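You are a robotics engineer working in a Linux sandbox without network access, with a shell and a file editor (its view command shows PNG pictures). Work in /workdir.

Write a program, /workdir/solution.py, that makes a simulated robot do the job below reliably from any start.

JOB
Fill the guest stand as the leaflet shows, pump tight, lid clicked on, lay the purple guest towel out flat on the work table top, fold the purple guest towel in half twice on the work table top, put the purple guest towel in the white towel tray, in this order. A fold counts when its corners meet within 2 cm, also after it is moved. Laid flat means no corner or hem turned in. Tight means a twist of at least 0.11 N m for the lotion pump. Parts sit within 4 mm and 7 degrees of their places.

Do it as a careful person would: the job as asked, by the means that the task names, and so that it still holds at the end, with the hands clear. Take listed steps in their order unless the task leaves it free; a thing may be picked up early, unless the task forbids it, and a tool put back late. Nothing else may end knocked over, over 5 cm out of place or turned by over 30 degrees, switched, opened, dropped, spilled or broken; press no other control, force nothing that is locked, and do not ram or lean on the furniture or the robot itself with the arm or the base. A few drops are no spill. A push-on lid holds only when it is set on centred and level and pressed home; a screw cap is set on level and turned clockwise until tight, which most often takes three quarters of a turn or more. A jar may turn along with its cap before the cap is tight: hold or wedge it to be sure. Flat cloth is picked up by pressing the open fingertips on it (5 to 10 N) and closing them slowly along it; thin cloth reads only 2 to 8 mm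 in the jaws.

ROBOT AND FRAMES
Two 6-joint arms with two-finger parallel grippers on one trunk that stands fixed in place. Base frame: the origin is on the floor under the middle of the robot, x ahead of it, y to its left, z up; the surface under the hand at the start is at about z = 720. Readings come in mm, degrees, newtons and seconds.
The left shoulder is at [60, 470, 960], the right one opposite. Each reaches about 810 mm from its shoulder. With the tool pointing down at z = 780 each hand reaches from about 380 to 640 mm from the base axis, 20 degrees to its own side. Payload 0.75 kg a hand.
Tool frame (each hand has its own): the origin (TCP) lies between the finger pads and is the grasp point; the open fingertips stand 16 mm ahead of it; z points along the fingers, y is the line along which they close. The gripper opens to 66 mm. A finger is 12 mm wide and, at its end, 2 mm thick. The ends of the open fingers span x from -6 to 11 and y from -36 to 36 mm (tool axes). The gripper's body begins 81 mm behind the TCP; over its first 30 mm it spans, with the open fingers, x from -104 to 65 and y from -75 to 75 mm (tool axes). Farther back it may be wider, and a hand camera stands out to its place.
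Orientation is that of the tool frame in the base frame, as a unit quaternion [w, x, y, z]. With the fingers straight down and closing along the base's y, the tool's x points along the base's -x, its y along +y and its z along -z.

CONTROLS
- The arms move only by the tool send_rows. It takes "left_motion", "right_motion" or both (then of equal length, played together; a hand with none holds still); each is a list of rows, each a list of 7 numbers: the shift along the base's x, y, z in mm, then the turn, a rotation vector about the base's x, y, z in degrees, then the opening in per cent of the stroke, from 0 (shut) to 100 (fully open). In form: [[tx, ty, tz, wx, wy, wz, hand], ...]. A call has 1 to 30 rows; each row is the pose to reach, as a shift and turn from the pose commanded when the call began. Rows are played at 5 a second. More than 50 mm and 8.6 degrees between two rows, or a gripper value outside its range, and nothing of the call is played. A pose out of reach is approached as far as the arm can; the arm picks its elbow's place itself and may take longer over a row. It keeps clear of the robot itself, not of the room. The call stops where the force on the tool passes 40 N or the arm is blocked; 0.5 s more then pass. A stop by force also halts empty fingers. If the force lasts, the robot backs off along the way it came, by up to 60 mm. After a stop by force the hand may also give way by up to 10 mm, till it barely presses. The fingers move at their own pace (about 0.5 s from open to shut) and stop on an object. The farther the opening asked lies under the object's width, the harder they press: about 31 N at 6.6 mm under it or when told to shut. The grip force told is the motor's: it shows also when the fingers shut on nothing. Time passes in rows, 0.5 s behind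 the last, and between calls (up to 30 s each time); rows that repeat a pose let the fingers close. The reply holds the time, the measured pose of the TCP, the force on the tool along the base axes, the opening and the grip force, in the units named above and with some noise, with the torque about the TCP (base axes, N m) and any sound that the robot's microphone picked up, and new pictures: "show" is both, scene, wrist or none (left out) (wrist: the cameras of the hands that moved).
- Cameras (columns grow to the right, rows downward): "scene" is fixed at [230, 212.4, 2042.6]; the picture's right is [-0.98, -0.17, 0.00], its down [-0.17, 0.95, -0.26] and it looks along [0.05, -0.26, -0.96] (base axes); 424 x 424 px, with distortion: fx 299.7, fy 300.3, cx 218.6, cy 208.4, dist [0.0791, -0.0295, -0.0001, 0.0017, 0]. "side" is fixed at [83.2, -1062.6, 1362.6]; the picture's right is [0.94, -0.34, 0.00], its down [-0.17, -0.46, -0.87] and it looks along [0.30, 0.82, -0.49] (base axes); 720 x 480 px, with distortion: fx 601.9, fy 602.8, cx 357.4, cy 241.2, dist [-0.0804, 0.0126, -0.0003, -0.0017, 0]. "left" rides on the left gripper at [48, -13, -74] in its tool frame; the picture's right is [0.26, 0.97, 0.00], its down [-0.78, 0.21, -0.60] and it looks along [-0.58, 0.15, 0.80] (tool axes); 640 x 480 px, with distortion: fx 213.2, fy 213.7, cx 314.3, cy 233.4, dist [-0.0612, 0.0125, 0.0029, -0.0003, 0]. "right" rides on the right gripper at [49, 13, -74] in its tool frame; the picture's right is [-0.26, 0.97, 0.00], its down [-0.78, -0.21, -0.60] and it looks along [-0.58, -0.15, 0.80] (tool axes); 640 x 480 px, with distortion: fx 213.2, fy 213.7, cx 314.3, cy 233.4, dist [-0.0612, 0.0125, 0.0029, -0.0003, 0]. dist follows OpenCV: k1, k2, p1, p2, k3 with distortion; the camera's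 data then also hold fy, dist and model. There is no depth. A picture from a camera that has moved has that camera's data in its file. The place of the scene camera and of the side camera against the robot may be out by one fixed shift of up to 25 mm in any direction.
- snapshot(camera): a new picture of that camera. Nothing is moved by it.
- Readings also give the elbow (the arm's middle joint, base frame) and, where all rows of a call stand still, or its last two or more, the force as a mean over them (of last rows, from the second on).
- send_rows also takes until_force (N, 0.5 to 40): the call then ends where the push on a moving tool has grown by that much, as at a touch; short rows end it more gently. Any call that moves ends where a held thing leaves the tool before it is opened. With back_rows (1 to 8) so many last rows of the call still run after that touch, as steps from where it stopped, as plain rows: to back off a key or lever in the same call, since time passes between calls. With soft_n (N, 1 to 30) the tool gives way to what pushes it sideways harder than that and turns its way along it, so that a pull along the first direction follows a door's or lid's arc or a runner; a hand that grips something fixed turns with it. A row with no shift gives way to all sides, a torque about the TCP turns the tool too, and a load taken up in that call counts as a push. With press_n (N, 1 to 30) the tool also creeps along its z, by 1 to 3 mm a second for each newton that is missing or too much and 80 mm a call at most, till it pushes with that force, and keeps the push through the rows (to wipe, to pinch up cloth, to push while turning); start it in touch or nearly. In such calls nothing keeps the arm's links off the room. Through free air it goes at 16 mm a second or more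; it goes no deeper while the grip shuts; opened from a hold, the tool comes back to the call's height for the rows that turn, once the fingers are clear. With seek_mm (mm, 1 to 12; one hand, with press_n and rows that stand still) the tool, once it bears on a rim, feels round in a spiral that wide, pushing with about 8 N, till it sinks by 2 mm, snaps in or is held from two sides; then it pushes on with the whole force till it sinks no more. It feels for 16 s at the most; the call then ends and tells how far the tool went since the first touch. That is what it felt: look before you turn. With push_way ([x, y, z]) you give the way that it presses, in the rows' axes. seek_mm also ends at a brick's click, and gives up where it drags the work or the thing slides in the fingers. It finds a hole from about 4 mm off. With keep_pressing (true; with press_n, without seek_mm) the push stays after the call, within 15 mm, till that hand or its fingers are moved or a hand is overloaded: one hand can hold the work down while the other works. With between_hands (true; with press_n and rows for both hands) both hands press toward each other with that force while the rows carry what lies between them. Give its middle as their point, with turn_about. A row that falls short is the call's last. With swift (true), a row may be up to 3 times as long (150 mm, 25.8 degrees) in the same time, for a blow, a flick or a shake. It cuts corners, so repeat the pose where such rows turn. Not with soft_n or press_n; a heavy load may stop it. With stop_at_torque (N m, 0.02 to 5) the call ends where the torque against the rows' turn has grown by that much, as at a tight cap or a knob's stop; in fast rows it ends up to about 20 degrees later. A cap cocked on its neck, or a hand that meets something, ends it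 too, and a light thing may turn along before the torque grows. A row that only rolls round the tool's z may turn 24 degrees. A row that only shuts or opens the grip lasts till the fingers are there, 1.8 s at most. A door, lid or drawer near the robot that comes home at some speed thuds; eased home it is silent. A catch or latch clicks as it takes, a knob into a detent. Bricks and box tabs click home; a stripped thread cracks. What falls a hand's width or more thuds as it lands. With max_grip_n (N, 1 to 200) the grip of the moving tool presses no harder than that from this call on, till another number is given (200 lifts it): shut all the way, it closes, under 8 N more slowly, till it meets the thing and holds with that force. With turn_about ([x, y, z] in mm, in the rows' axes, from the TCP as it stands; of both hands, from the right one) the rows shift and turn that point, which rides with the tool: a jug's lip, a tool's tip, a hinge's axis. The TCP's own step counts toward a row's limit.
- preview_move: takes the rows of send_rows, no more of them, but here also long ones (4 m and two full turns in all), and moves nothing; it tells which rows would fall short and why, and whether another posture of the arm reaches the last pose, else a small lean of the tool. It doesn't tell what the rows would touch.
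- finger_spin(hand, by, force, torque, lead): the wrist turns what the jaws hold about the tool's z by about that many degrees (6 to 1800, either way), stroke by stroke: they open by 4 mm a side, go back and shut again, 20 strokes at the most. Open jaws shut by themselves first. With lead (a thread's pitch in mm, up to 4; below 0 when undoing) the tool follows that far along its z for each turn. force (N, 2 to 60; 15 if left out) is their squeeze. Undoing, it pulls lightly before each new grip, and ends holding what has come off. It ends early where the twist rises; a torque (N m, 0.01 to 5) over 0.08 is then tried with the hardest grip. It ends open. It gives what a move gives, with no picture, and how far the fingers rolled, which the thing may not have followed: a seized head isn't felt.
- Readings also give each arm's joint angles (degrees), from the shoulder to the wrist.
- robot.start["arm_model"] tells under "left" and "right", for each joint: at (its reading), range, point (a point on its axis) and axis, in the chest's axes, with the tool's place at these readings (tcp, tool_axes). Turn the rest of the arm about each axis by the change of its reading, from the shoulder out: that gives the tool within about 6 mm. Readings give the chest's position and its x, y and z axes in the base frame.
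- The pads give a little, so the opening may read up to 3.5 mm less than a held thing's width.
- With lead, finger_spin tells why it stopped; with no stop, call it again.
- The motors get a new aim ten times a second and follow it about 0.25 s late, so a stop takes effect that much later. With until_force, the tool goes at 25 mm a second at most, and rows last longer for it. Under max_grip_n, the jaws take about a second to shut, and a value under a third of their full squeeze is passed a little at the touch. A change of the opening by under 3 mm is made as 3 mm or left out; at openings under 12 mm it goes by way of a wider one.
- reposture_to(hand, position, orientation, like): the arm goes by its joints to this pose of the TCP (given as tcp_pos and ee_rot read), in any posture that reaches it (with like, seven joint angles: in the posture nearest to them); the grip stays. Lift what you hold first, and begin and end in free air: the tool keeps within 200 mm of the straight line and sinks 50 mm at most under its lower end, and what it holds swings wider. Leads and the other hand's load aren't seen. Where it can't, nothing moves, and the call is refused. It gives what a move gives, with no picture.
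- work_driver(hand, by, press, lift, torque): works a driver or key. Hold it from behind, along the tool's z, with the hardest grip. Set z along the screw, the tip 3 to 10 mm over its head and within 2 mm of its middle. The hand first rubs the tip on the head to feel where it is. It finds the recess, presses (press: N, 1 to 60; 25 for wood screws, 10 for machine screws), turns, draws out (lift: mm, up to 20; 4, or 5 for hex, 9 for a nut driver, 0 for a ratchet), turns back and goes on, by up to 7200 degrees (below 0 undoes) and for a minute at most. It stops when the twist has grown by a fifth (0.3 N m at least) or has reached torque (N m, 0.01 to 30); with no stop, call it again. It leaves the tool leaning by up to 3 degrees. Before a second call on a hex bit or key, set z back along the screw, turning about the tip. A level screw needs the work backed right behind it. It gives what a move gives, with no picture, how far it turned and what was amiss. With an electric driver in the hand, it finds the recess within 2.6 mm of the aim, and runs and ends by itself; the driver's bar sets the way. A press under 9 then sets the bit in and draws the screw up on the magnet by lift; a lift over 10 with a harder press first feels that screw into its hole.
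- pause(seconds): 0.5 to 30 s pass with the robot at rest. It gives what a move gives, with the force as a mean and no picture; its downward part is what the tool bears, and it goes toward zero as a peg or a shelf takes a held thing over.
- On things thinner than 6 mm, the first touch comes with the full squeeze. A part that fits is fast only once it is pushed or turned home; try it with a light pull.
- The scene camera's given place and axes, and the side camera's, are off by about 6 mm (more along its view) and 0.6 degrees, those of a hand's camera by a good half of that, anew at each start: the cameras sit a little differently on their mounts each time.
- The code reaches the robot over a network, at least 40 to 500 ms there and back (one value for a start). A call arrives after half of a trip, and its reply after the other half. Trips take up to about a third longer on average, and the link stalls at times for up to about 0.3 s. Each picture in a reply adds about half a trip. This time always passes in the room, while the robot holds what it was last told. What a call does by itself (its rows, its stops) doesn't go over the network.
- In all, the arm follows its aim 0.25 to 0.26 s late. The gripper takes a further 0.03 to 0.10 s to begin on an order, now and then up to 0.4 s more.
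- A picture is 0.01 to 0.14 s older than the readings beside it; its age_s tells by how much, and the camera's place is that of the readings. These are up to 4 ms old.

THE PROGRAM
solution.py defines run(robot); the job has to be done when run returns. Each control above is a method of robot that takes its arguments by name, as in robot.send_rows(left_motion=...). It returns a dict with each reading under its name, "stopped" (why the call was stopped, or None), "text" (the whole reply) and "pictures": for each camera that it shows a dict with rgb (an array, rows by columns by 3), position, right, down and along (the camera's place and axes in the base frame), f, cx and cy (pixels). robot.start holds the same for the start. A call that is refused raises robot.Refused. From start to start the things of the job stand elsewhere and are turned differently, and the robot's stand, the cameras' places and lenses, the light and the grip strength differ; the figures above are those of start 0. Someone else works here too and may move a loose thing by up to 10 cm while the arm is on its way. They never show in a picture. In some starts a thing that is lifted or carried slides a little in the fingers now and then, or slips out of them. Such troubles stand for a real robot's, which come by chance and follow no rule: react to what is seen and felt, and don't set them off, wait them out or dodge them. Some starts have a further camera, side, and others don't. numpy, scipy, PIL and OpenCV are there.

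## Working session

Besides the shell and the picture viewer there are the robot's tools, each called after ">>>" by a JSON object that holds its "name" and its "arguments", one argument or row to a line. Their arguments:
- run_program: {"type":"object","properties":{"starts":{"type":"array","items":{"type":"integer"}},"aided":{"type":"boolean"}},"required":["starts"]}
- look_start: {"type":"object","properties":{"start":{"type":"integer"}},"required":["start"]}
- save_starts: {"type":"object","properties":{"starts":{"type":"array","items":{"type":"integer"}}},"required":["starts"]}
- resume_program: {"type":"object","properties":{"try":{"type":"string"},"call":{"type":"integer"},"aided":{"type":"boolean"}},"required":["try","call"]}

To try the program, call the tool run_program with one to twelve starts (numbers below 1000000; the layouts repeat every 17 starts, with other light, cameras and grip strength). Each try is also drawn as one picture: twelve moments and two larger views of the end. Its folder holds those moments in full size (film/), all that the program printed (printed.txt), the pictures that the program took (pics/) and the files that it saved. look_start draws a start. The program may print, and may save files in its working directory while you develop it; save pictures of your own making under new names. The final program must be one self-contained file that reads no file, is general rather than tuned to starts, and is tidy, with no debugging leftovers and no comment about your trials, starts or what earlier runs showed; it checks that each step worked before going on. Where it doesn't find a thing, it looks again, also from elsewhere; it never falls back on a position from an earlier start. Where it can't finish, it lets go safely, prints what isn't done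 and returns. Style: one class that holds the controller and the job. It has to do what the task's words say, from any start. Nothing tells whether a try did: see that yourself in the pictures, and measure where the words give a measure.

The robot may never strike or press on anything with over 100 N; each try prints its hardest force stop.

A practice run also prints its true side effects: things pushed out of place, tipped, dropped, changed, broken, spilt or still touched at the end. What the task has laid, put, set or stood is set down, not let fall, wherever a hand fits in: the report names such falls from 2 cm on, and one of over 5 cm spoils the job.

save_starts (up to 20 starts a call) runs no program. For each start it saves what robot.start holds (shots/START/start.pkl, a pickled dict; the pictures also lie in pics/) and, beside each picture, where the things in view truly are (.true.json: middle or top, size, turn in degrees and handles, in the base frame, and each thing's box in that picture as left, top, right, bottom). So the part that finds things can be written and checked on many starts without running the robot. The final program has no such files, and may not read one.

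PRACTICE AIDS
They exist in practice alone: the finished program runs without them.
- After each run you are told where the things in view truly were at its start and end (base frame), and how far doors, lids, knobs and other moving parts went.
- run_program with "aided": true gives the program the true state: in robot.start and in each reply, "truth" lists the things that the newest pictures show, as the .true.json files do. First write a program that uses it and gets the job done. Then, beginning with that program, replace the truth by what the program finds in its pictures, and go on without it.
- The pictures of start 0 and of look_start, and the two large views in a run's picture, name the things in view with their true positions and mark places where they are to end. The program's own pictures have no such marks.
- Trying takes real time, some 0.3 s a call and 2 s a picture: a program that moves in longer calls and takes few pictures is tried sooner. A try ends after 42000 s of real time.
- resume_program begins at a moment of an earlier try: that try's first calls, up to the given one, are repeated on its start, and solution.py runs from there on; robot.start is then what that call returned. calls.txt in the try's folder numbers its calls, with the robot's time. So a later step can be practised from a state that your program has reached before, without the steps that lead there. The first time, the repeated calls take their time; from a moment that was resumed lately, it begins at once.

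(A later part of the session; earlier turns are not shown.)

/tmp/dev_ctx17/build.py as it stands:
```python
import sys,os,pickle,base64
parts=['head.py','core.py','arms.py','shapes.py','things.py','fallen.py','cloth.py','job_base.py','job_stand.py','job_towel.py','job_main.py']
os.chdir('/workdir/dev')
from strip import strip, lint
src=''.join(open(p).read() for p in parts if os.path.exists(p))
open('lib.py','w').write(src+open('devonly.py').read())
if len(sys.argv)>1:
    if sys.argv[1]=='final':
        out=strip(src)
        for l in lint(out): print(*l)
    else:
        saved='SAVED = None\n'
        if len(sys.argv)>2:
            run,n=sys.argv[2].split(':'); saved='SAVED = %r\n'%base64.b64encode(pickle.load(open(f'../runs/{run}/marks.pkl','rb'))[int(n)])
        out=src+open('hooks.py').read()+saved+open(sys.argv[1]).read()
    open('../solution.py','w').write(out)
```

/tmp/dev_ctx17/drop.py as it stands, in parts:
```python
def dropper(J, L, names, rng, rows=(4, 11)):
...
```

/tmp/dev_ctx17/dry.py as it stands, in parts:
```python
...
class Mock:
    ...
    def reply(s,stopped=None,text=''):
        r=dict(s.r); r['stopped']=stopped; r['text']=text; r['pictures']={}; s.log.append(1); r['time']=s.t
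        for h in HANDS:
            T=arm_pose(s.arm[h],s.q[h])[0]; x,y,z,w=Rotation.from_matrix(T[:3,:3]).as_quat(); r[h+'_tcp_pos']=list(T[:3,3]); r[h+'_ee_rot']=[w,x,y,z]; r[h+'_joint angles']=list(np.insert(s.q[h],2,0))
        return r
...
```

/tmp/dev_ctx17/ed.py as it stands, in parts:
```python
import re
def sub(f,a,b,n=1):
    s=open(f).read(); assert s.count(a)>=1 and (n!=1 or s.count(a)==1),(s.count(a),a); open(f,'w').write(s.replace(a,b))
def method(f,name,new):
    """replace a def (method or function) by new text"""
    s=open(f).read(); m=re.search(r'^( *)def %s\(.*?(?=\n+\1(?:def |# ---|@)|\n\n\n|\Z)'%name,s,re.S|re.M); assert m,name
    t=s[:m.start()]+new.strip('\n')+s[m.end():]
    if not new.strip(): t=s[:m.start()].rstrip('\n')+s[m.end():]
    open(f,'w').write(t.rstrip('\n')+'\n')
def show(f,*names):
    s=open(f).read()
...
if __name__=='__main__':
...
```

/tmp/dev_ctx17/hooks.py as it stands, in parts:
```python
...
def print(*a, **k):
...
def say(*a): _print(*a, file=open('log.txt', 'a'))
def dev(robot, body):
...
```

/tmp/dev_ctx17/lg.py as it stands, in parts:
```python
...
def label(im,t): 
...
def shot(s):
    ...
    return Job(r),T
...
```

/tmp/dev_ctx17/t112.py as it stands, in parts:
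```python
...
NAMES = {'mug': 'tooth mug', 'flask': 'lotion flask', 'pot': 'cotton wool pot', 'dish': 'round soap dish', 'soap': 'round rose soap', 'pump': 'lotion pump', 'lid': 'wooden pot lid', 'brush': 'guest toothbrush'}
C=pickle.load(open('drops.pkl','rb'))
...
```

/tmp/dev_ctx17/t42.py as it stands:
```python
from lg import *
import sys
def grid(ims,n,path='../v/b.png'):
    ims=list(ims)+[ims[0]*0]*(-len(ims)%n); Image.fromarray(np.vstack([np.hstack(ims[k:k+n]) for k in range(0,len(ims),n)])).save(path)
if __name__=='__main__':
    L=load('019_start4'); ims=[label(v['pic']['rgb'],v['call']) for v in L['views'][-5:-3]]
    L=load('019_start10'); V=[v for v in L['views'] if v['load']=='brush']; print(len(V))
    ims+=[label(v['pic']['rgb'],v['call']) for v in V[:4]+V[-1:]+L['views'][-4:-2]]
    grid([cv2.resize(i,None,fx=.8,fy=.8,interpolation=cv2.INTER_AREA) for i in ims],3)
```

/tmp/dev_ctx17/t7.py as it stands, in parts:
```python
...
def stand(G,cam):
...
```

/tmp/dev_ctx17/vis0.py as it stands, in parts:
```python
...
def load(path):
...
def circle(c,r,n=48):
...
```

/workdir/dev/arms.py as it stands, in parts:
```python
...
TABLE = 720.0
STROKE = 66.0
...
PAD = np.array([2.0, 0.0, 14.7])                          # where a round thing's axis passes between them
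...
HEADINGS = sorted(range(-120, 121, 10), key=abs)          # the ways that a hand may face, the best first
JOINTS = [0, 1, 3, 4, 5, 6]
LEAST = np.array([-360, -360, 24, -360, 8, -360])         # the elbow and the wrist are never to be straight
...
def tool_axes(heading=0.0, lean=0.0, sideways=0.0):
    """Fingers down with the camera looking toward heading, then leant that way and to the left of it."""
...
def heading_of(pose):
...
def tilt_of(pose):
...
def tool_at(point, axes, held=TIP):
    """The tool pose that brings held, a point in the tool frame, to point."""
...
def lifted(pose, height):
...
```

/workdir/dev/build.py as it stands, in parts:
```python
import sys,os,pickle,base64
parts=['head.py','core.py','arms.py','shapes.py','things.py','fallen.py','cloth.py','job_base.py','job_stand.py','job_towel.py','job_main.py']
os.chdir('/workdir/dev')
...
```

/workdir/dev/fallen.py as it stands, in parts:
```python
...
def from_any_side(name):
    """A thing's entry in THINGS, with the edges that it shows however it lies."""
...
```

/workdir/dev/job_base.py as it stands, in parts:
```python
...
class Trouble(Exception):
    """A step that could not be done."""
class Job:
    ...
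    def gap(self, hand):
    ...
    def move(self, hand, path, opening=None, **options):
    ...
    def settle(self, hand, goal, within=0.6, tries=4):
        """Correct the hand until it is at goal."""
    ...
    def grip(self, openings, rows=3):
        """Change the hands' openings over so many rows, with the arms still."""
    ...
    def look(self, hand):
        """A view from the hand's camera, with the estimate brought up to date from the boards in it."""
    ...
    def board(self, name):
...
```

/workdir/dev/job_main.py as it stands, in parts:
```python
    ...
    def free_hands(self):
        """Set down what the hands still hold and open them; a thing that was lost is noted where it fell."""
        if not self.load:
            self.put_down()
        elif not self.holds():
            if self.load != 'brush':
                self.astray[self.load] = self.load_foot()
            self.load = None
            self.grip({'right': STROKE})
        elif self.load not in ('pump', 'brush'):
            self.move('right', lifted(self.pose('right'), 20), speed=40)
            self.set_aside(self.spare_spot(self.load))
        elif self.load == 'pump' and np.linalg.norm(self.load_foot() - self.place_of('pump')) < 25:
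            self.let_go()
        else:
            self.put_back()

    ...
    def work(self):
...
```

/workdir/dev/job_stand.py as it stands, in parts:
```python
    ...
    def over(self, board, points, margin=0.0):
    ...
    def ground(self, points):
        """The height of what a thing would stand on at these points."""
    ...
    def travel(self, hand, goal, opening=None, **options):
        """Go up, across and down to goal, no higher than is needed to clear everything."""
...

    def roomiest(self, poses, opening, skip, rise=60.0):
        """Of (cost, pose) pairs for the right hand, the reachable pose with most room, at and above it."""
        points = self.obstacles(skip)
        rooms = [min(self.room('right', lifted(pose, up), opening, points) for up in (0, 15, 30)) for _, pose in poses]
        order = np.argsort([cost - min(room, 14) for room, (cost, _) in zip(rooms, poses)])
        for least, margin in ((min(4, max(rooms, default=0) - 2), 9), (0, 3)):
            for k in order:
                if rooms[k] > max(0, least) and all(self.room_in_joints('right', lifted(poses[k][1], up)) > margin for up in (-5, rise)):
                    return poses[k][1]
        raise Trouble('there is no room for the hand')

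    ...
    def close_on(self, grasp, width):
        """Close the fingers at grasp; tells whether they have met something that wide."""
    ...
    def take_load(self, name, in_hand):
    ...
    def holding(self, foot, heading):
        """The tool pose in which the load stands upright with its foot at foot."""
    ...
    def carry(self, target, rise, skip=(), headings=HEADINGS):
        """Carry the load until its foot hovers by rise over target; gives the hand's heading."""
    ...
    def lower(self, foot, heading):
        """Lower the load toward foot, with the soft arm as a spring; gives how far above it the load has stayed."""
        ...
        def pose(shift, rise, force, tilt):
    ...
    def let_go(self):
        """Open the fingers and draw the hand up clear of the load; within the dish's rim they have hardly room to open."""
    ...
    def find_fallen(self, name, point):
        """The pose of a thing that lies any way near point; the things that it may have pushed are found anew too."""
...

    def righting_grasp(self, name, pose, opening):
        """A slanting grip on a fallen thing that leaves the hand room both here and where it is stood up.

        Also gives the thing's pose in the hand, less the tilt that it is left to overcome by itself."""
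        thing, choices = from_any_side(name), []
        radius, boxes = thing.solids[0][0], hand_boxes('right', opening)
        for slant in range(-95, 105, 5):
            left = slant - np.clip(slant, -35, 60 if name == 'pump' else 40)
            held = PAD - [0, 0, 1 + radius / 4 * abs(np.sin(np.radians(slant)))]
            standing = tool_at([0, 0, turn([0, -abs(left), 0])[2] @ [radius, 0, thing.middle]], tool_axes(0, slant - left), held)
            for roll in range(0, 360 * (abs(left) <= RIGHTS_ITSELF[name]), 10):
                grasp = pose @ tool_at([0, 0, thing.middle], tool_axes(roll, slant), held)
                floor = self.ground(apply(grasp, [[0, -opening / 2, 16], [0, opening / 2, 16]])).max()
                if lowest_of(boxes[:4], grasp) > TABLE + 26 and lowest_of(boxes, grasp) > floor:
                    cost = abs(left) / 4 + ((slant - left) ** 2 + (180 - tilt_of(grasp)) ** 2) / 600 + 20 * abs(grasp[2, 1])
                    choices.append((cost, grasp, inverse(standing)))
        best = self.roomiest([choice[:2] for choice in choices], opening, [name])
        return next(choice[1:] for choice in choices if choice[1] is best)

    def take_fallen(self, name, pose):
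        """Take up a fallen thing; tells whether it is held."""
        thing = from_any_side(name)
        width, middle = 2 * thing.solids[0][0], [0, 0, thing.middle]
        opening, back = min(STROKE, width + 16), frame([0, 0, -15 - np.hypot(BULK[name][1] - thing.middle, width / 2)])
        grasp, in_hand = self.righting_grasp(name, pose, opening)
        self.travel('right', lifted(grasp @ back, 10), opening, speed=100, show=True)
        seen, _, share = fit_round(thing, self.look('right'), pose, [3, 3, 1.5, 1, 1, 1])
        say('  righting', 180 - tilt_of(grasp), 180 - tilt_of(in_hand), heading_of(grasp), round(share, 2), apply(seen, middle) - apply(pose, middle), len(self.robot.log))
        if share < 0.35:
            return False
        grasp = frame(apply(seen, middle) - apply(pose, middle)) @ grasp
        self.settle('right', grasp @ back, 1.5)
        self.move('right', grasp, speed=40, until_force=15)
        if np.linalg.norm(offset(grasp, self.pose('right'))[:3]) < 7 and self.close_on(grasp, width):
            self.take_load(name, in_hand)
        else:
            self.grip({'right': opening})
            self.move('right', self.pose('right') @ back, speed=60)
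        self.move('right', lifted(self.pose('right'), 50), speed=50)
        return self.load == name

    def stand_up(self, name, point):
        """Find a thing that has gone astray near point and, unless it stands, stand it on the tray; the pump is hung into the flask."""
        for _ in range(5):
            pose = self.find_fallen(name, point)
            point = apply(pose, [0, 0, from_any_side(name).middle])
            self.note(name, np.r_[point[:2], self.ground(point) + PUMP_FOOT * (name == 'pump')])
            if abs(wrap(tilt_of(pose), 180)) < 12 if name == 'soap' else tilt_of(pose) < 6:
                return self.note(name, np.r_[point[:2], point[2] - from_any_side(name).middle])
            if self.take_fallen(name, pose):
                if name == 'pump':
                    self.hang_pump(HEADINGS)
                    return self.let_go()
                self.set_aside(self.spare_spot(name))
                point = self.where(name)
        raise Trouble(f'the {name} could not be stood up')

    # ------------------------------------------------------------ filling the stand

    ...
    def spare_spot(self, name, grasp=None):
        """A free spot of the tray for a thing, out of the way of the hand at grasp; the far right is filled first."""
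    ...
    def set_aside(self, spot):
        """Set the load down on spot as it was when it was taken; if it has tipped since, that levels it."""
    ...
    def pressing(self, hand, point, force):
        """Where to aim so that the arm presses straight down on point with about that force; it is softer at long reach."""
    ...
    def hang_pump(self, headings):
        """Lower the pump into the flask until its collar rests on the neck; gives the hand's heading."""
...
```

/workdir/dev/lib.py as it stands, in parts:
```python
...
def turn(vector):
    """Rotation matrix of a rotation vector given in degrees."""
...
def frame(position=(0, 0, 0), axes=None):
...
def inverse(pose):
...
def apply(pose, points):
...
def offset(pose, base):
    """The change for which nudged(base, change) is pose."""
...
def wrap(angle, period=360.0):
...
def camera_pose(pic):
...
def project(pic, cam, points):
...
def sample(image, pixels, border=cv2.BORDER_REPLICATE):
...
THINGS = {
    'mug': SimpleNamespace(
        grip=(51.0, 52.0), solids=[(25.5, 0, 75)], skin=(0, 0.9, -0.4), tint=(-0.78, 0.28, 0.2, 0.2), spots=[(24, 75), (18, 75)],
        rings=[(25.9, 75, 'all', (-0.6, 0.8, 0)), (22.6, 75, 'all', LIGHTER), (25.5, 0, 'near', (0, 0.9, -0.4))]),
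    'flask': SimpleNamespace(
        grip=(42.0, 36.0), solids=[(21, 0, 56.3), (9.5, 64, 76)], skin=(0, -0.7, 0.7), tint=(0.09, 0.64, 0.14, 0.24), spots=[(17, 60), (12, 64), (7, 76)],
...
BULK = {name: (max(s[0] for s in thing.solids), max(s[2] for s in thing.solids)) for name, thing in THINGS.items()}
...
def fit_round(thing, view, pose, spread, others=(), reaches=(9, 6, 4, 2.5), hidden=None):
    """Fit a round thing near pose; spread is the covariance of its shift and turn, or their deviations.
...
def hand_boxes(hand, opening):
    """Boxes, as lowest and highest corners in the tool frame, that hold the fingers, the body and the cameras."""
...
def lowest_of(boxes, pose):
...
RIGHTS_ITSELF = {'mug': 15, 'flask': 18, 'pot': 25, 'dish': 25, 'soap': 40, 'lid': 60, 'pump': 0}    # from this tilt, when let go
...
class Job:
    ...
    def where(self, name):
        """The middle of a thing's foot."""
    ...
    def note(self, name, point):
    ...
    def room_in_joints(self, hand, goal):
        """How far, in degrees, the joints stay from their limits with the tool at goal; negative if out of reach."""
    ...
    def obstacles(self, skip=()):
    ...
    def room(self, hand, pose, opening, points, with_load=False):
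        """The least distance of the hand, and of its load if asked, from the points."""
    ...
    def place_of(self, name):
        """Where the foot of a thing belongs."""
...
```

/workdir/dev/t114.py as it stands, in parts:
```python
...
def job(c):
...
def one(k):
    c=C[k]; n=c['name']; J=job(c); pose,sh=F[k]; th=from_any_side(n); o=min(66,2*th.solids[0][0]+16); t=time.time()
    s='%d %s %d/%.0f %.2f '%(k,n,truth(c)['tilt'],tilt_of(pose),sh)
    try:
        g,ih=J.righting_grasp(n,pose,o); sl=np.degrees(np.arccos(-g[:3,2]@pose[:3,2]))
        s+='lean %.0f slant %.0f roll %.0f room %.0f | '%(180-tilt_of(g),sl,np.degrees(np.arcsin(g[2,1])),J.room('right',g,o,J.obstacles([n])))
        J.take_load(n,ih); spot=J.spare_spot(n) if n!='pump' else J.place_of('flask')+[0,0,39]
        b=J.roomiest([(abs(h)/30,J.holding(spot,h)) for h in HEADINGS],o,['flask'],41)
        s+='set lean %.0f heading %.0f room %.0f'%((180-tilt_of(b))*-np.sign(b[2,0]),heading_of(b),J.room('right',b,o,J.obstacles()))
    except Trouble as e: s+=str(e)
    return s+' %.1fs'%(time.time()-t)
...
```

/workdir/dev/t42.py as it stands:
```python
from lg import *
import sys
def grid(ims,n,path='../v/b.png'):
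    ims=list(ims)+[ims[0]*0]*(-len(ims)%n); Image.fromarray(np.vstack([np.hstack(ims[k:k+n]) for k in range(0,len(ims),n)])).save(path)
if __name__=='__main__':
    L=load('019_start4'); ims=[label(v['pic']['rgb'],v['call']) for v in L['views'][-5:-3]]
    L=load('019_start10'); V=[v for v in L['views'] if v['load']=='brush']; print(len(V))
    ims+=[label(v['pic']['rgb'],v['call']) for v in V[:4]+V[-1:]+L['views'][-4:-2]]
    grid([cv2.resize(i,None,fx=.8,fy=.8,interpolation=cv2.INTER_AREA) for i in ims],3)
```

View /workdir/v/b.png

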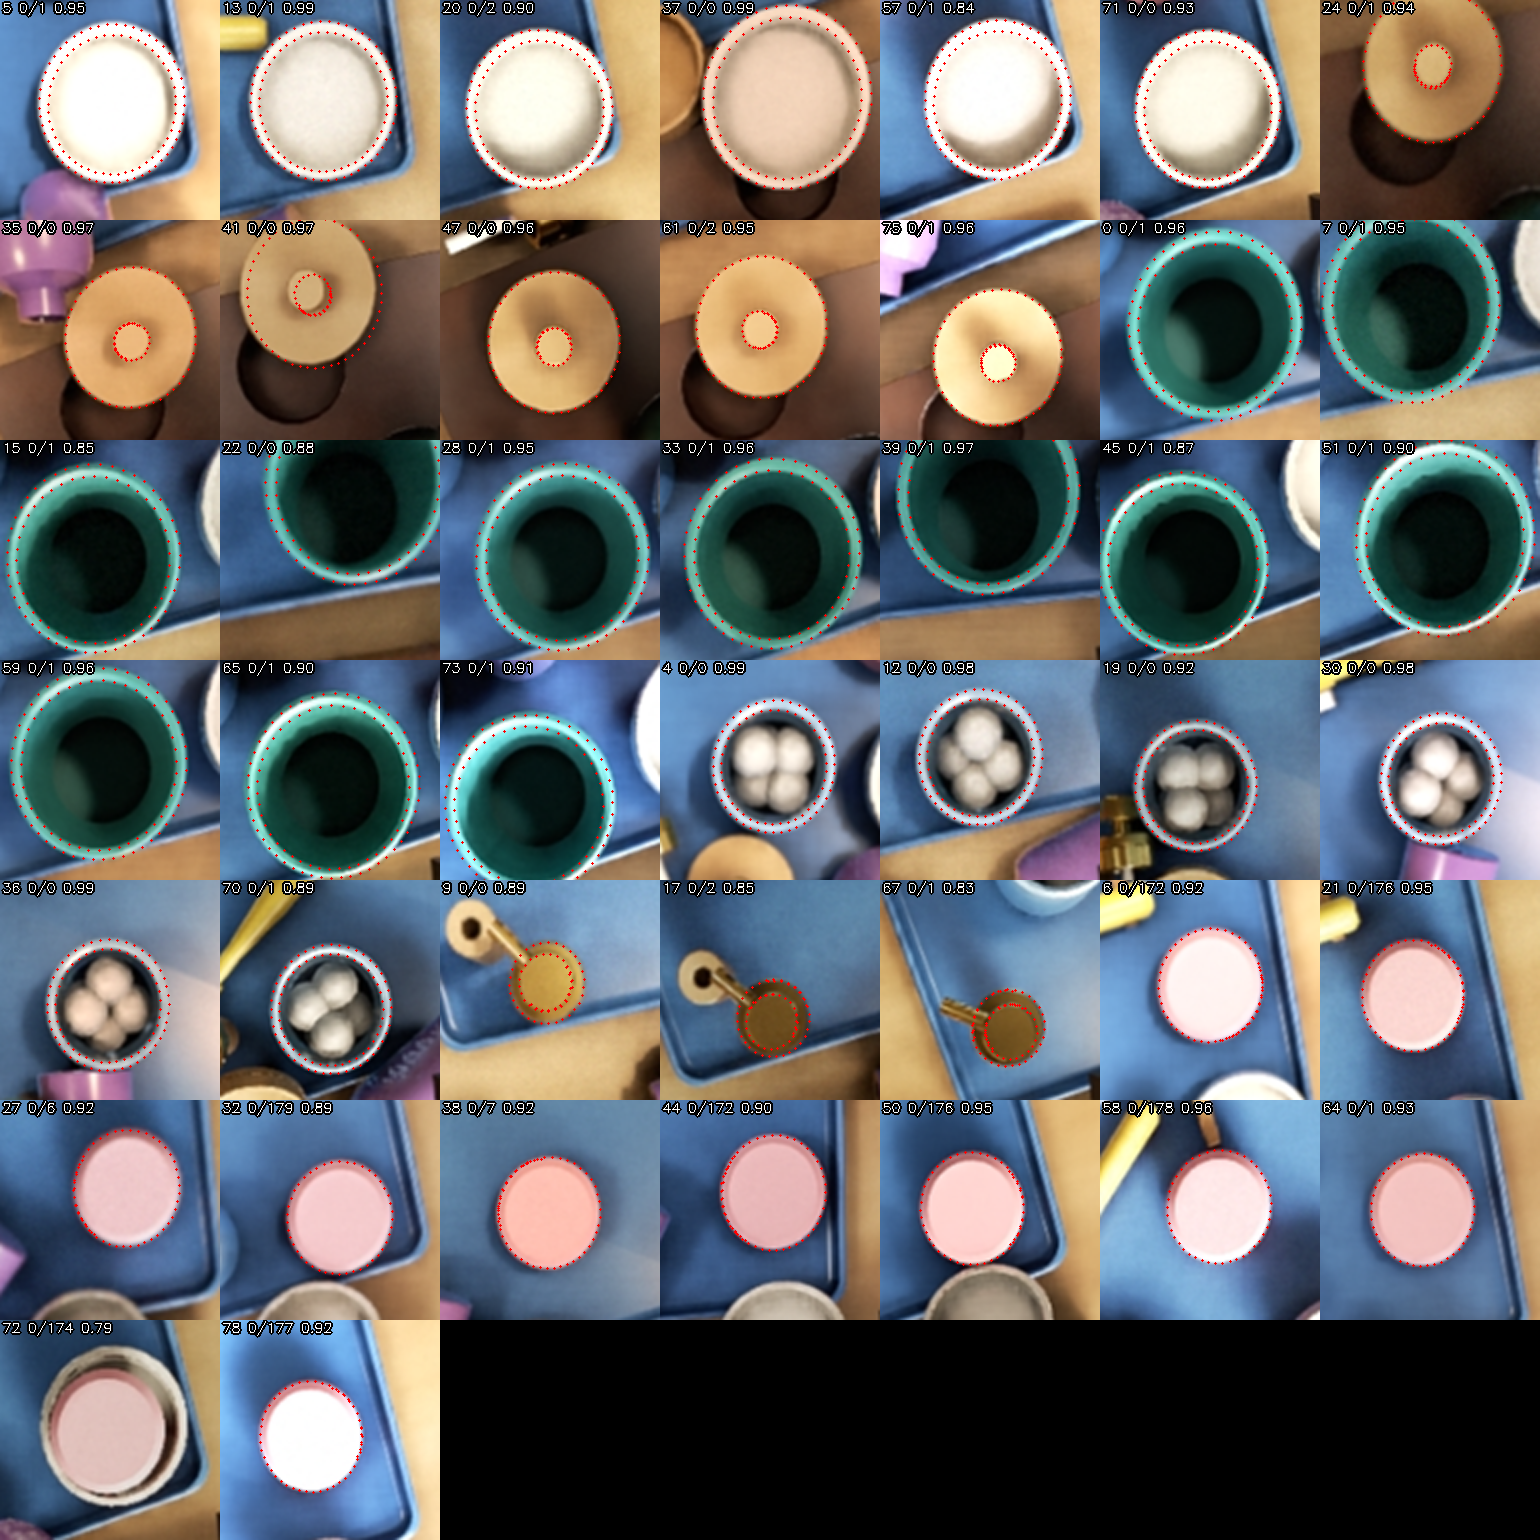

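```bash
cd /workdir/dev && python - <<'E'
from t42 import *
import json,glob
ims=[]
for s in range(17):
    J,T=shot(s); print(s,[np.array(T[n]['centre'][:2]+[T[n].get('yaw',-90)+90]).astype(int).tolist() for n in ('toiletries tray','guest stand','purple guest towel') if n in T])
    if s in (1,2,4,6,8,10,13,16):
        pic=J.robot.start['pictures']['scene']; x,y=np.meshgrid(np.arange(950,100,-3.),np.arange(200,-950,-3.),indexing='ij')
        im=sample(pic['rgb'],project(pic,camera_pose(pic),np.stack([x,y,720+0*x],-1))).astype(np.uint8).copy()
        for v in range(-900,200,100):
            for u in range(200,950,100): cv2.circle(im,(int((200-v)/3),int((950-u)/3)),2 if v==-500 or u==500 else 1,(255,0,0),-1)
        ims.append(label(im,s))
grid(ims,4); print(J.arm['right']['range'] if 'range' in J.arm['right'] else J.arm['right'])
E
```

```text
0 [[317, -397, -4], [510, -390, 0], [426, -70, 0]]
1 [[328, -390, 0], [510, -390, 0], [426, -70, 0]]
2 [[321, -459, -4], [510, -440, 0], [426, -120, 0]]
3 [[321, -353, 1], [510, -340, 0], [426, -20, 0]]
4 [[268, -412, 5], [460, -390, 0], [376, -70, 0]]
5 [[278, -390, 0], [460, -390, 0], [376, -70, 0]]
6 [[371, -392, 1], [560, -390, 0], [476, -70, 0]]
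7 [[367, -410, 1], [560, -390, 0], [476, -70, 0]]
8 [[328, -390, 0], [510, -390, 0], [426, -70, 0]]
9 [[318, -407, -1], [510, -390, 0], [426, -70, 0]]
10 [[378, -390, 0], [589, -392, 3], [476, -70, 0]]
11 [[278, -390, 0], [460, -390, 0], [376, -70, 0]]
12 [[328, -390, 0], [531, -392, -3], [426, -70, 0]]
13 [[278, -490, 0], [460, -490, 0], [376, -170, 0]]
14 [[320, -402, 3], [510, -390, 0], [426, -70, 0]]
15 [[277, -397, -1], [460, -390, 0], [376, -70, 0]]
16 [[378, -340, 0], [560, -340, 0], [476, -20, 0]]
[[-175.  175.]
 [-104.   70.]
 [  24.  178.]
 [-175.  175.]
 [   8.  126.]
 [-175.  175.]]
```

View /workdir/v/b.png

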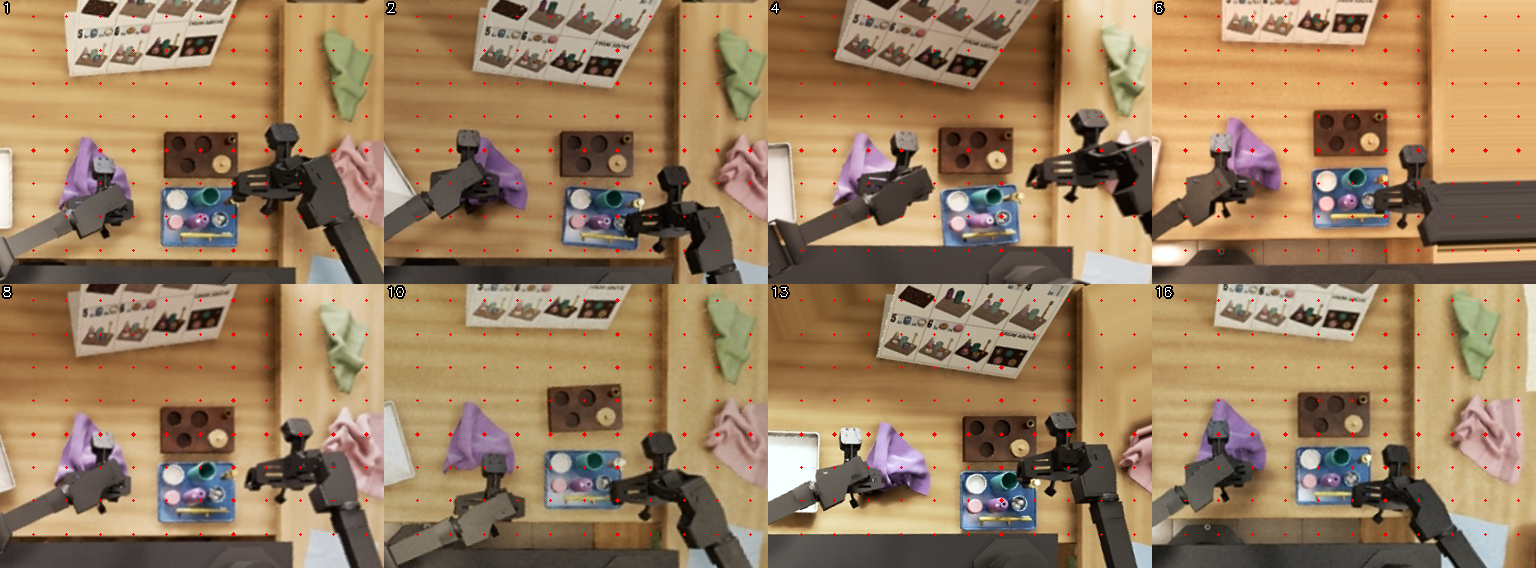

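```bash
cd /workdir/dev && cat > t115.py <<'E'
from t112 import *
for s in (0,3,4,10,13,16):
    J,T=shot(s)
    for b,n in (('stand','guest stand'),('blue tray','toiletries tray')):
        t=T[n]; J.state[J.part[b]]=[*t['centre'][:2],t['yaw']+90]; J.known.add(b)
    for n in ('pot','dish','soap','lid'):
        t=T[NAMES[n]]; J.note(n,np.array([*t['centre'][:2],t['foot_top_z'][0]]))
    for n in ('mug','flask'): J.note(n,J.place_of(n))
    for nm,p,sk in (('spot',apply(J.board('stand'),[-10,165,45]),[]),('neck',J.place_of('flask')+[0,0,80],['flask'])):
        out=[]
        for sl in (-70,-55,-45,55,70,85):
            ok=[h for h in range(-180,180,10) if all(J.room_in_joints('right',tool_at(p+[0,0,u],tool_axes(h,sl),PAD-[0,0,6]))>9 for u in (-5,45 if nm=='spot' else 75)) and J.room('right',tool_at(p+[0,0,30*(nm=='spot')*(abs(sl)>50)],tool_axes(h,sl),PAD-[0,0,6]),58,J.obstacles(sk))>4]
            out.append('%d:%s'%(sl,''.join(('' if h-10 in ok and h+10 in ok else '%d%s'%(h,'..' if h+10 in ok else ' ')) for h in ok)))
        print(s,nm,' | '.join(out))
E
python t115.py
```

```text
0 spot -70: | -55:-180..-170 -130..-100 120..170  | -45:-180..-170 110..170  | 55:-60..10 50..90  | 70:-40..-10 60  | 85:-20 
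0 neck -70:110..160  | -55:-180 -100..-70 100..170  | -45:-180 -140..-60 90..170  | 55:-80..0 40..60  | 70:-70..-10  | 85:-50..-20 
3 spot -70: | -55:-180..-160 -130..-100 140..170  | -45:-180..-170 130..170  | 55:-40..20 50..90  | 70:-30..0 60  | 85:-10..0 
3 neck -70:130..160  | -55:-180 -100..-70 110..170  | -45:-180 -140..-60 100..170  | 55:-70..0 40..60  | 70:-60..-10  | 85:-40..-10 
4 spot -70: | -55:-180..-160 -130..-100 110..170  | -45:-180..-160 -130 100..170  | 55:-70..10 60..90  | 70:-50..-10  | 85:-30..-20 
4 neck -70:100..160  | -55:-180 -100..-70 80..170  | -45:-180 -140..-50 70..170  | 55:-100..0 40..60 130  | 70:-80..-20  | 85:-60..-30 
10 spot -70: | -55:-180..-170 -140..-100 140..170  | -45:-180 -130..-120 130..170  | 55:-40..10 40..90  | 70:-30..0 50..60  | 85:-10 
10 neck -70:130..160  | -55:-180 -100..-90 120..170  | -45:-130..-90 120..170  | 55:-60..0 50..70  | 70:-50..0  | 85:-30..-10 
13 spot -70: | -55:-180 -140..-100 -40 80..170  | -45:-180 -10 50..170  | 55:-100..-20 60..90  | 70:-80..-30  | 85:-50..-40 
13 neck -70:80..150  | -55:-100..-70 60..170  | -45:-140..-50 50..170  | 55:-120..-20 40..60 130  | 70:-100..-30  | 85:-80..-50 
16 spot -70: | -55:-180..-160 -130..-100 150..170  | -45:-180..-170 140..170  | 55:-30..20 50..90  | 70:-20..10 50..60  | 85:0 
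16 neck -70:140..150  | -55:-180 -100..-80 130..170  | -45:-180 -140..-80 120..170  | 55:-50..0 40..60  | 70:-40..-10  | 85:-30..-10 
```

```bash
cd /workdir/dev && cat > p.py <<'E'
from ed import *
method('job_stand.py','righting_grasp','''    def righting_grasp(self, name, pose, opening):
        """A slanting grip on a fallen thing that leaves the hand room both here and where it is stood up.

        Also gives the thing's pose in the hand, less the tilt that it is left to overcome by itself."""
        (radius, foot, top), boxes, choices = THINGS[name].solids[0], hand_boxes('right', opening), []
        height, lowest = max((foot + top) / 2, top - 12), TABLE + (26 if self.over('blue tray', pose[:3, 3], 40) else 12)
        for slant in range(-120, 141, 5):
            held = PAD - [0, 0, np.abs(turn([0, slant, 0])[2]) @ [radius / 4, 0, min(7, height / 3)]]
            for lean in np.linspace(np.clip(slant, -50, 68), 0, 20):
                left = abs(slant - lean)
                standing = tool_at([0, 0, turn([0, -left, 0])[2] @ [radius, 0, height]], tool_axes(0, lean), held)
                if name == 'pump' or lowest_of(boxes[:4], standing) > 9:
                    break
            for roll in range(0, 360 * (left <= RIGHTS_ITSELF[name]), 10):
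                grasp = pose @ tool_at([0, 0, height], tool_axes(roll, slant), held)
                floor = self.ground(apply(grasp, [[0, -opening / 2, 16], [0, opening / 2, 16]])).min()
                if lowest_of(boxes[:4], grasp) > lowest and lowest_of(boxes, grasp) > floor:
                    cost = 8 * left / (RIGHTS_ITSELF[name] + 1) + (lean ** 2 + (180 - tilt_of(grasp)) ** 2) / 900 + 20 * abs(grasp[2, 1])
                    choices.append((cost, grasp, inverse(standing)))
        best = self.roomiest([choice[:2] for choice in choices], opening, [name])
        return next(choice[1:] for choice in choices if choice[1] is best)
''')
method('job_stand.py','set_aside','''    def set_aside(self, spot=None):
        """Set the load down as it was when it was taken; if it has tipped since, that levels it.

        With no spot given it goes onto the tray or, where a slanting hand needs room, onto the table beside the stand."""
        self.in_hand, slanting = self.as_taken, tilt_of(self.as_taken) < 148
        if spot is None:
            spot = apply(self.board('stand'), [-10, 165, 0]) if slanting else self.spare_spot(self.load)
        heading = self.carry(spot, 16, headings=ALL_ROUND if slanting else HEADINGS)
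        self.settle('right', self.holding(spot + [0, 0, 8], heading), 2, 2)
        self.lower(self.pressing('right', spot, 3), heading)
        self.let_go()
''')
sub('job_stand.py',"self.set_aside(self.spare_spot(name))","self.set_aside()")
sub('job_stand.py',"self.hang_pump(HEADINGS)","self.hang_pump(ALL_ROUND)")
sub('job_main.py',"self.set_aside(self.spare_spot(self.load))","self.set_aside()")
sub('arms.py',"JOINTS = ","ALL_ROUND = range(-170, 171, 10)\nJOINTS = ")
sub('t114.py',"spot=J.spare_spot(n) if n!='pump' else J.place_of('flask')+[0,0,39]","S=tilt_of(ih)<148; spot=(apply(J.board('stand'),[-10,165,0]) if S else J.spare_spot(n)) if n!='pump' else J.place_of('flask')+[0,0,39]")
sub('t114.py',"for h in HEADINGS],o,['flask']","for h in (ALL_ROUND if S else HEADINGS)],o,['flask']*(n=='pump')")
E
PYTHONPATH=. python p.py && python build.py && OMP_NUM_THREADS=1 python t114.py
```

```text
26 dish 45/43 0.83 lean 3 slant 40 roll -1 room 10 | set lean -40 heading 30 room 16 1.1s
31 dish 56/56 0.77 lean 6 slant 50 roll -1 room 8 | set lean 50 heading -20 room 13 0.9s
43 dish 39/38 0.94 lean 9 slant 30 roll 2 room 13 | set lean -30 heading 90 room 14 1.2s
49 dish 38/37 0.87 lean 12 slant 25 roll -3 room 13 | set lean -25 heading 30 room 12 1.2s
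63 dish 37/36 0.90 lean 17 slant 20 roll 2 room 14 | set lean -20 heading 60 room 13 1.2s
77 dish 47/46 0.84 lean 6 slant 40 roll 2 room 12 | set lean -40 heading 120 room 16 1.1s
1 flask 32/31 0.71 lean 16 slant 15 roll -0 room 16 | set lean 15 heading 60 room 7 2.4s
8 flask 90/90 0.77 lean 21 slant 70 roll 6 room 2 | set lean 68 heading -0 room 10 0.3s
16 flask 91/91 0.76 lean 23 slant 70 roll 11 room 6 | set lean 68 heading -0 room 10 0.3s
23 flask 91/92 0.68 there is no room for the hand 0.2s
29 flask 90/90 0.73 there is no room for the hand 0.2s
34 flask 82/80 0.67 lean 24 slant 60 roll 14 room 6 | set lean 60 heading -0 room 17 0.5s
40 flask 91/91 0.77 there is no room for the hand 0.2s
46 flask 91/91 0.79 there is no room for the hand 0.2s
52 flask 89/89 0.78 lean 9 slant 80 roll 2 room 16 | set lean 68 heading -10 room 13 0.5s
60 flask 90/90 0.77 there is no room for the hand 0.2s
66 flask 119/117 0.82 there is no room for the hand 0.1s
74 flask 90/91 0.75 there is no room for the hand 0.2s
3 lid 12/11 0.93 lean 7 slant 5 roll -4 room 10 | set lean -5 heading 60 room 17 1.7s
10 lid 148/148 0.94 there is no room for the hand 0.1s
18 lid 131/132 0.87 lean 29 slant 110 roll -16 room 7 | set lean 54 heading -20 room 13 0.3s
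54 lid 14/114 0.59 there is no room for the hand 0.3s
68 lid 141/141 0.93 lean 34 slant 110 roll -11 room 6 | set lean 54 heading -20 room 13 0.3s
25 pot 90/92 0.61 there is no room for the hand 0.2s
42 pot 90/90 0.80 lean 23 slant 70 roll 12 room 9 | set lean -47 heading 100 room 13 0.3s
56 pot 90/90 0.86 lean 23 slant 70 roll 10 room 5 | set lean -47 heading 100 room 13 0.4s
62 pot 90/91 0.86 lean 26 slant 65 roll -7 room 15 | set lean 58 heading -10 room 10 0.3s
76 pot 90/90 0.86 lean 35 slant 55 roll 1 room 3 | set lean 55 heading -10 room 13 0.3s
79 pot 29/28 0.98 lean 2 slant 30 roll -0 room 15 | set lean -30 heading -90 room 16 2.9s
2 pump 84/82 0.75 there is no room for the hand 0.1s
53 pump 80/81 0.81 there is no room for the hand 0.2s
```

```bash
cd /workdir/dev && cat > p.py <<'E'
from ed import *
s=open('fallen.py').read()
s+='''

def righting_holds(name):
    """Ways to hold a fallen thing: (cost, the tool's pose on the thing, its pose over the spot where it lets go).

    The hand leans there as far as it can, and the thing does the rest by itself; where it would not, it is laid down again."""
    solids, body = from_any_side(name).solids, hand_boxes('right', STROKE)[:4]
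    radius, foot, top = solids[0]
    for height in np.linspace(foot + 12, top - 12, 3) if top - foot > 30 else [(foot + top) / 2]:
        for slant in range(-150, 151, 5):
            held = PAD - [0, 0, np.abs(turn([0, slant, 0])[2]) @ [radius / 4, 0, min(7, height / 3)]]

            def letting_go(tilt):
                rise = max(turn([0, -tilt, 0])[2] @ [r, 0, height - z] for r, *ends in solids for z in ends)
                return tool_at([0, 0, rise], tool_axes(0, slant - np.sign(slant) * tilt), held)

            for tilt in [*range(0, RIGHTS_ITSELF[name] + 1, 3), 150 if name == 'lid' else 90]:
                lean = slant - np.sign(slant) * tilt
                if -50 <= lean <= 70 and (lowest_of(body, letting_go(tilt)) > 9 or name == 'pump' and not tilt):
                    cost = lean ** 2 / 900 + (30 if tilt >= 90 else 8 * tilt / (RIGHTS_ITSELF[name] + 1))
                    yield cost, tool_at([0, 0, height], tool_axes(0, slant), held), letting_go(tilt), tilt < 90
                    break
'''
s=s.replace("its pose over the spot where it lets go).\n\n    The hand leans there as far as it can, and the thing does the rest by itself; where it would not, it is laid down again.","its pose over the spot where it lets go, whether the thing stands then).\n\n    The hand leans there as far as it can, and the thing does the rest by itself; where it would not, it is laid down again.")
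open('fallen.py','w').write(s)
method('job_stand.py','righting_grasp','''    def righting_grasp(self, name, pose, opening):
        """The best of righting_holds that has room where the thing lies: the grasp, and the rest of that hold."""
        boxes, choices = hand_boxes('right', opening), []
        lowest = TABLE + (26 if self.over('blue tray', pose[:3, 3], 40) else 12)
        for cost, hold, *rest in righting_holds(name):
            for grasp in (pose @ frame(axes=turn([0, 0, roll])) @ hold for roll in range(0, 360, 12)):
                floor = self.ground(apply(grasp, [[0, -opening / 2, 16], [0, opening / 2, 16]])).min()
                if lowest_of(boxes[:4], grasp) > lowest and lowest_of(boxes, grasp) > floor:
                    choices.append((cost + (180 - tilt_of(grasp)) ** 2 / 900 + 20 * abs(grasp[2, 1]), grasp, *rest))
        best = self.roomiest([choice[:2] for choice in choices], opening, [name])
        return next(choice[1:] for choice in choices if choice[1] is best)
''')
sub('t114.py',"g,ih=J.righting_grasp(n,pose,o);","g,ih,up=J.righting_grasp(n,pose,o); ih=inverse(ih); s+='UP ' if up else 'LAY ';")
sub('t114.py',"+16)","+12)")
sub('t114.py',"S=tilt_of(ih)<148;","S=tilt_of(ih)<148 or not up;")
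sub('t114.py',"if n!='pump' else","if n!='pump' or not up else")
E
PYTHONPATH=. python p.py && python build.py && OMP_NUM_THREADS=1 python t114.py | grep -v dish
```

```text
1 flask 32/31 0.71 UP lean 16 slant 15 roll -0 room 16 | set lean 15 heading -120 room 10 5.0s
8 flask 90/90 0.77 UP lean 40 slant 50 roll 2 room 0 | set lean -44 heading 140 room 16 1.4s
16 flask 91/91 0.76 UP lean 29 slant 65 roll 13 room 5 | set lean 65 heading -0 room 14 1.4s
23 flask 91/92 0.68 LAY lean 20 slant 90 roll 19 room 0 | set lean -0 heading -0 room 17 1.6s
29 flask 90/90 0.73 LAY lean 9 slant 95 roll 8 room 1 | set lean -5 heading -0 room 17 1.3s
34 flask 82/80 0.67 UP lean 21 slant 60 roll 6 room 3 | set lean 60 heading -0 room 18 1.8s
40 flask 91/91 0.77 LAY lean 14 slant 90 roll 14 room 0 | set lean -0 heading -0 room 17 1.3s
46 flask 91/91 0.79 there is no room for the hand 1.3s
52 flask 89/89 0.78 UP lean 10 slant 80 roll 6 room 15 | set lean 68 heading -10 room 13 2.5s
60 flask 90/90 0.77 LAY lean 18 slant 105 roll 11 room 0 | set lean -15 heading -60 room 18 1.4s
66 flask 119/117 0.82 LAY lean 22 slant 95 roll -3 room 12 | set lean 5 heading -0 room 17 2.1s
74 flask 90/91 0.75 there is no room for the hand 1.4s
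3 lid 12/11 0.93 UP lean 7 slant 5 roll -6 room 11 | set lean -5 heading 60 room 17 1.5s
10 lid 148/148 0.94 there is no room for the hand 0.4s
18 lid 131/132 0.87 UP lean 30 slant 115 roll -22 room 15 | set lean 55 heading -20 room 11 0.6s
54 lid 14/114 0.59 LAY lean 36 slant 150 roll 5 room 12 | set lean -0 heading 40 room 14 0.6s
68 lid 141/141 0.93 UP lean 35 slant 110 roll -12 room 8 | set lean 53 heading -20 room 14 0.6s
25 pot 90/92 0.61 LAY lean 21 slant 110 roll -9 room 1 | set lean -20 heading -0 room 15 1.4s
42 pot 90/90 0.80 UP lean 25 slant 70 roll 16 room 16 | set lean -46 heading 100 room 10 1.4s
56 pot 90/90 0.86 UP lean 23 slant 70 roll 12 room 5 | set lean -49 heading 100 room 9 1.7s
62 pot 90/91 0.86 UP lean 36 slant 55 roll -7 room 15 | set lean 49 heading -10 room 10 1.5s
76 pot 90/90 0.86 UP lean 35 slant 55 roll 1 room 4 | set lean 55 heading -10 room 13 1.5s
79 pot 29/28 0.98 UP lean 13 slant 15 roll 2 room 14 | set lean -15 heading 80 room 15 5.5s
2 pump 84/82 0.75 there is no room for the hand 0.2s
53 pump 80/81 0.81 there is no room for the hand 0.7s
```

```bash
cd /workdir/dev && cat > t116.py <<'E'
from t114 import *
F=pickle.load(open('fits.pkl','rb')); np.set_printoptions(precision=1,suppress=True)
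for k in (2,53,10,46,74,8):
    c=C[k]; n=c['name']; J=job(c); pose,sh=F[k]; o=min(66,2*THINGS[n].solids[0][0]+12)
    def rm(poses,opening,skip):
        P=J.obstacles(skip); R=np.array([[J.room('right',p,opening,P),J.room_in_joints('right',p),cst,180-tilt_of(p),heading_of(p)] for cst,p in poses]).reshape(-1,5)
        print(k,n,len(poses),apply(pose,[0,0,from_any_side(n).middle]),pose[:3,2],R[np.argsort(-R[:,0])[:3]].round().tolist(),{m:(J.where(m)-apply(pose,[0,0,from_any_side(n).middle])).round()[:2].tolist() for m in J.stands if np.linalg.norm(J.where(m)-pose[:3,3])<90}); raise Trouble()
    J.roomiest=rm
    try: J.righting_grasp(n,pose,o)
    except Trouble: pass
E
python t116.py
```

```text
2 pump 39 [ 362.7 -442.5  736.6] [-1.  -0.1  0.1] [[-5.0, 30.0, 34.0, 14.0, 10.0], [-5.0, 15.0, 34.0, 14.0, -170.0], [-6.0, 31.0, 34.0, 14.0, 7.0]] {'lid': [116.0, 4.0], 'pot': [-46.0, 10.0], 'pump': [38.0, 11.0], 'holder': [12.0, -26.0]}
53 pump 170 [ 368.2 -457.3  740.8] [0.9 0.5 0.2] [[0.0, 32.0, 40.0, 43.0, 32.0], [-0.0, 26.0, 39.0, 35.0, -148.0], [-1.0, 38.0, 43.0, 40.0, 35.0]] {'flask': [-9.0, 42.0], 'pot': [-109.0, 5.0], 'pump': [-31.0, -9.0], 'holder': [-49.0, -26.0]}
10 lid 95 [ 483.9 -487.3  740.3] [-0.  -0.5 -0.8] [[-0.0, 17.0, 37.0, 32.0, 110.0], [-0.0, 14.0, 37.0, 37.0, 110.0], [-0.0, 27.0, 33.0, 15.0, 100.0]] {'lid': [-26.0, 75.0], 'pump': [-40.0, 37.0], 'holder': [-66.0, 14.0]}
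46 flask 308 [ 351.  -391.4  744.9] [ 0.6 -0.8 -0. ] [[-1.0, 34.0, 5.0, 36.0, -51.0], [-1.0, 21.0, 5.0, 41.0, 129.0], [-1.0, 37.0, 5.0, 31.0, -51.0]] {'soap': [-51.0, 102.0], 'pot': [-35.0, -15.0], 'pump': [25.0, -47.0], 'holder': [25.0, -47.0]}
74 flask 327 [ 383.5 -440.9  745.4] [ 0.9 -0.4 -0. ] [[-0.0, 39.0, 40.0, 26.0, -26.0], [-0.0, -19.0, 39.0, 27.0, 153.0], [-1.0, 40.0, 35.0, 15.0, 154.0]] {'pot': [-55.0, -3.0], 'pump': [4.0, -35.0], 'holder': [4.0, -35.0]}
8 flask 313 [ 490.3 -367.4  740.6] [ 0.2 -1.  -0. ] [[2.0, 12.0, 38.0, 24.0, 102.0], [2.0, 12.0, 38.0, 24.0, -78.0], [2.0, 8.0, 38.0, 23.0, -78.0]] {'flask': [5.0, 21.0], 'dish': [-67.0, 49.0]}
```

```bash
cd /workdir/dev && cat > p.py <<'E'
from ed import *
sub('job_stand.py','''        for least, margin in ((min(4, max(rooms, default=0) - 2), 9), (0, 3)):
            for k in order:
                if rooms[k] > max(0, least) and''','''        for least, margin in ((np.clip(max(rooms, default=0) - 2, 0, 4), 9), (0, 3), (-squeeze, 3)):
            for k in order:
                if rooms[k] > least and''')
sub('job_stand.py','''skip, rise=60.0):
        """Of (cost, pose) pairs for the right hand, the reachable pose with most room, at and above it."""''','''skip, rise=60.0, squeeze=0.0):
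        """Of (cost, pose) pairs for the right hand, the reachable pose with most room, at and above it; it may lack squeeze at worst."""''')
sub('job_stand.py',"for choice in choices], opening, [name])","for choice in choices], opening, [name], squeeze=6)")
method('job_stand.py','set_aside','''    def open_spot(self):
        """A spot on the table beside the stand, where a slanting hand has room."""
        return apply(self.board('stand'), [-10, 165, 0])

    def set_aside(self, spot):
        """Set the load down on spot as it was when it was taken; if it has tipped since, that levels it."""
        self.in_hand = self.as_taken
        heading = self.carry(spot, 16, headings=ALL_ROUND)
        self.settle('right', self.holding(spot + [0, 0, 8], heading), 2, 2)
        self.lower(self.pressing('right', spot, 3), heading)
        self.let_go()
''')
sub('job_main.py',"self.set_aside()","self.set_aside(self.spare_spot(self.load) if tilt_of(self.as_taken) > 148 else self.open_spot())")
method('job_stand.py','take_fallen','''    def take_fallen(self, name, pose):
        """Try to take up a fallen thing; tells whether it is held so that it can be stood up."""
        thing = from_any_side(name)
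        width, middle = 2 * thing.solids[0][0], [0, 0, thing.middle]
        opening, back = min(STROKE, width + 12), frame([0, 0, -15 - np.hypot(BULK[name][1] - thing.middle, width / 2)])
        grasp, release, upright = self.righting_grasp(name, pose, opening)
        self.travel('right', lifted(grasp @ back, 10), opening, speed=100, show=True)
        seen, _, share = fit_round(thing, self.look('right'), pose, [3, 3, 1.5, 1, 1, 1])
        say('  righting', upright, round(180 - tilt_of(grasp)), round(180 - tilt_of(release)), round(heading_of(grasp)), round(share, 2), apply(seen, middle) - apply(pose, middle), len(self.robot.log))
        if share < 0.35:
            return False
        grasp = frame(apply(seen, middle) - apply(pose, middle)) @ grasp
        self.settle('right', grasp @ back, 1.5)
        self.move('right', grasp, speed=40, until_force=15)
        if np.linalg.norm(offset(grasp, self.pose('right'))[:3]) < 8 and self.close_on(grasp, width):
            self.take_load(name, inverse(release))
        else:
            say('  missed', offset(grasp, self.pose('right')), self.gap('right'))
            self.grip({'right': opening})
            self.move('right', self.pose('right') @ back, speed=60)
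        self.move('right', lifted(self.pose('right'), 50), speed=50)
        return upright and self.load == name
''')
method('job_stand.py','stand_up','''    def stand_up(self, name, point):
        """Find a thing that has gone astray near point and, unless it stands, stand it up; the pump is hung into the flask."""
        middle = np.array([0, 0, from_any_side(name).middle])
        for _ in range(6):
            pose = self.find_fallen(name, point)
            point = apply(pose, middle)
            if abs(wrap(tilt_of(pose), 180)) < 12 if name == 'soap' else tilt_of(pose) < 6:
                return self.note(name, point - middle)
            self.note(name, np.r_[point[:2], self.ground(point)])
            if self.take_fallen(name, pose) and name == 'pump':
                self.hang_pump(ALL_ROUND)
                return self.let_go()
            if self.load:
                point = self.open_spot()
                self.set_aside(point)
        raise Trouble(f'the {name} could not be stood up')
''')
E
PYTHONPATH=. python p.py && cat drop.py > e28.py && cat >> e28.py <<'E'
class Cap(Exception): pass
def body(J, L):
    rng = np.random.default_rng(int(abs(L.start['pictures']['right']['f']) * 1000))
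    names = [['flask', 'dish'], ['pump', 'pot'], ['lid', 'pot', 'dish'], ['flask', 'lid'], ['pump', 'brush'], ['brush', 'pot', 'lid']][int(rng.integers(6))]
    print('DROPS', names); dropper(J, L, names, rng, (5, 11))
    call = J.call
    def capped(*a, **k):
        if J.reply['time'] > 1500: raise Cap()
        return call(*a, **k)
    def towel(): print('STAND DONE'); raise Cap()
    J.call, J.find_towel_tray = capped, towel
    global mark
    old = mark
    def mark(J, L):
        kept = {k: J.__dict__.pop(k) for k in ('call', 'find_towel_tray')}; n = old(J, L); J.__dict__.update(kept); return n
    try: J.work()
    except Cap: pass
def run(robot): dev(robot, body)
E
python build.py e28.py && python dry.py 0 2>&1 | tail -5 | cut -c1-300; OMP_NUM_THREADS=1 python t114.py | grep -c "no room"
```

```text
0 340 brush:j4=85 | pot:L8 | dish:clr-1 | lid:L7
0
```

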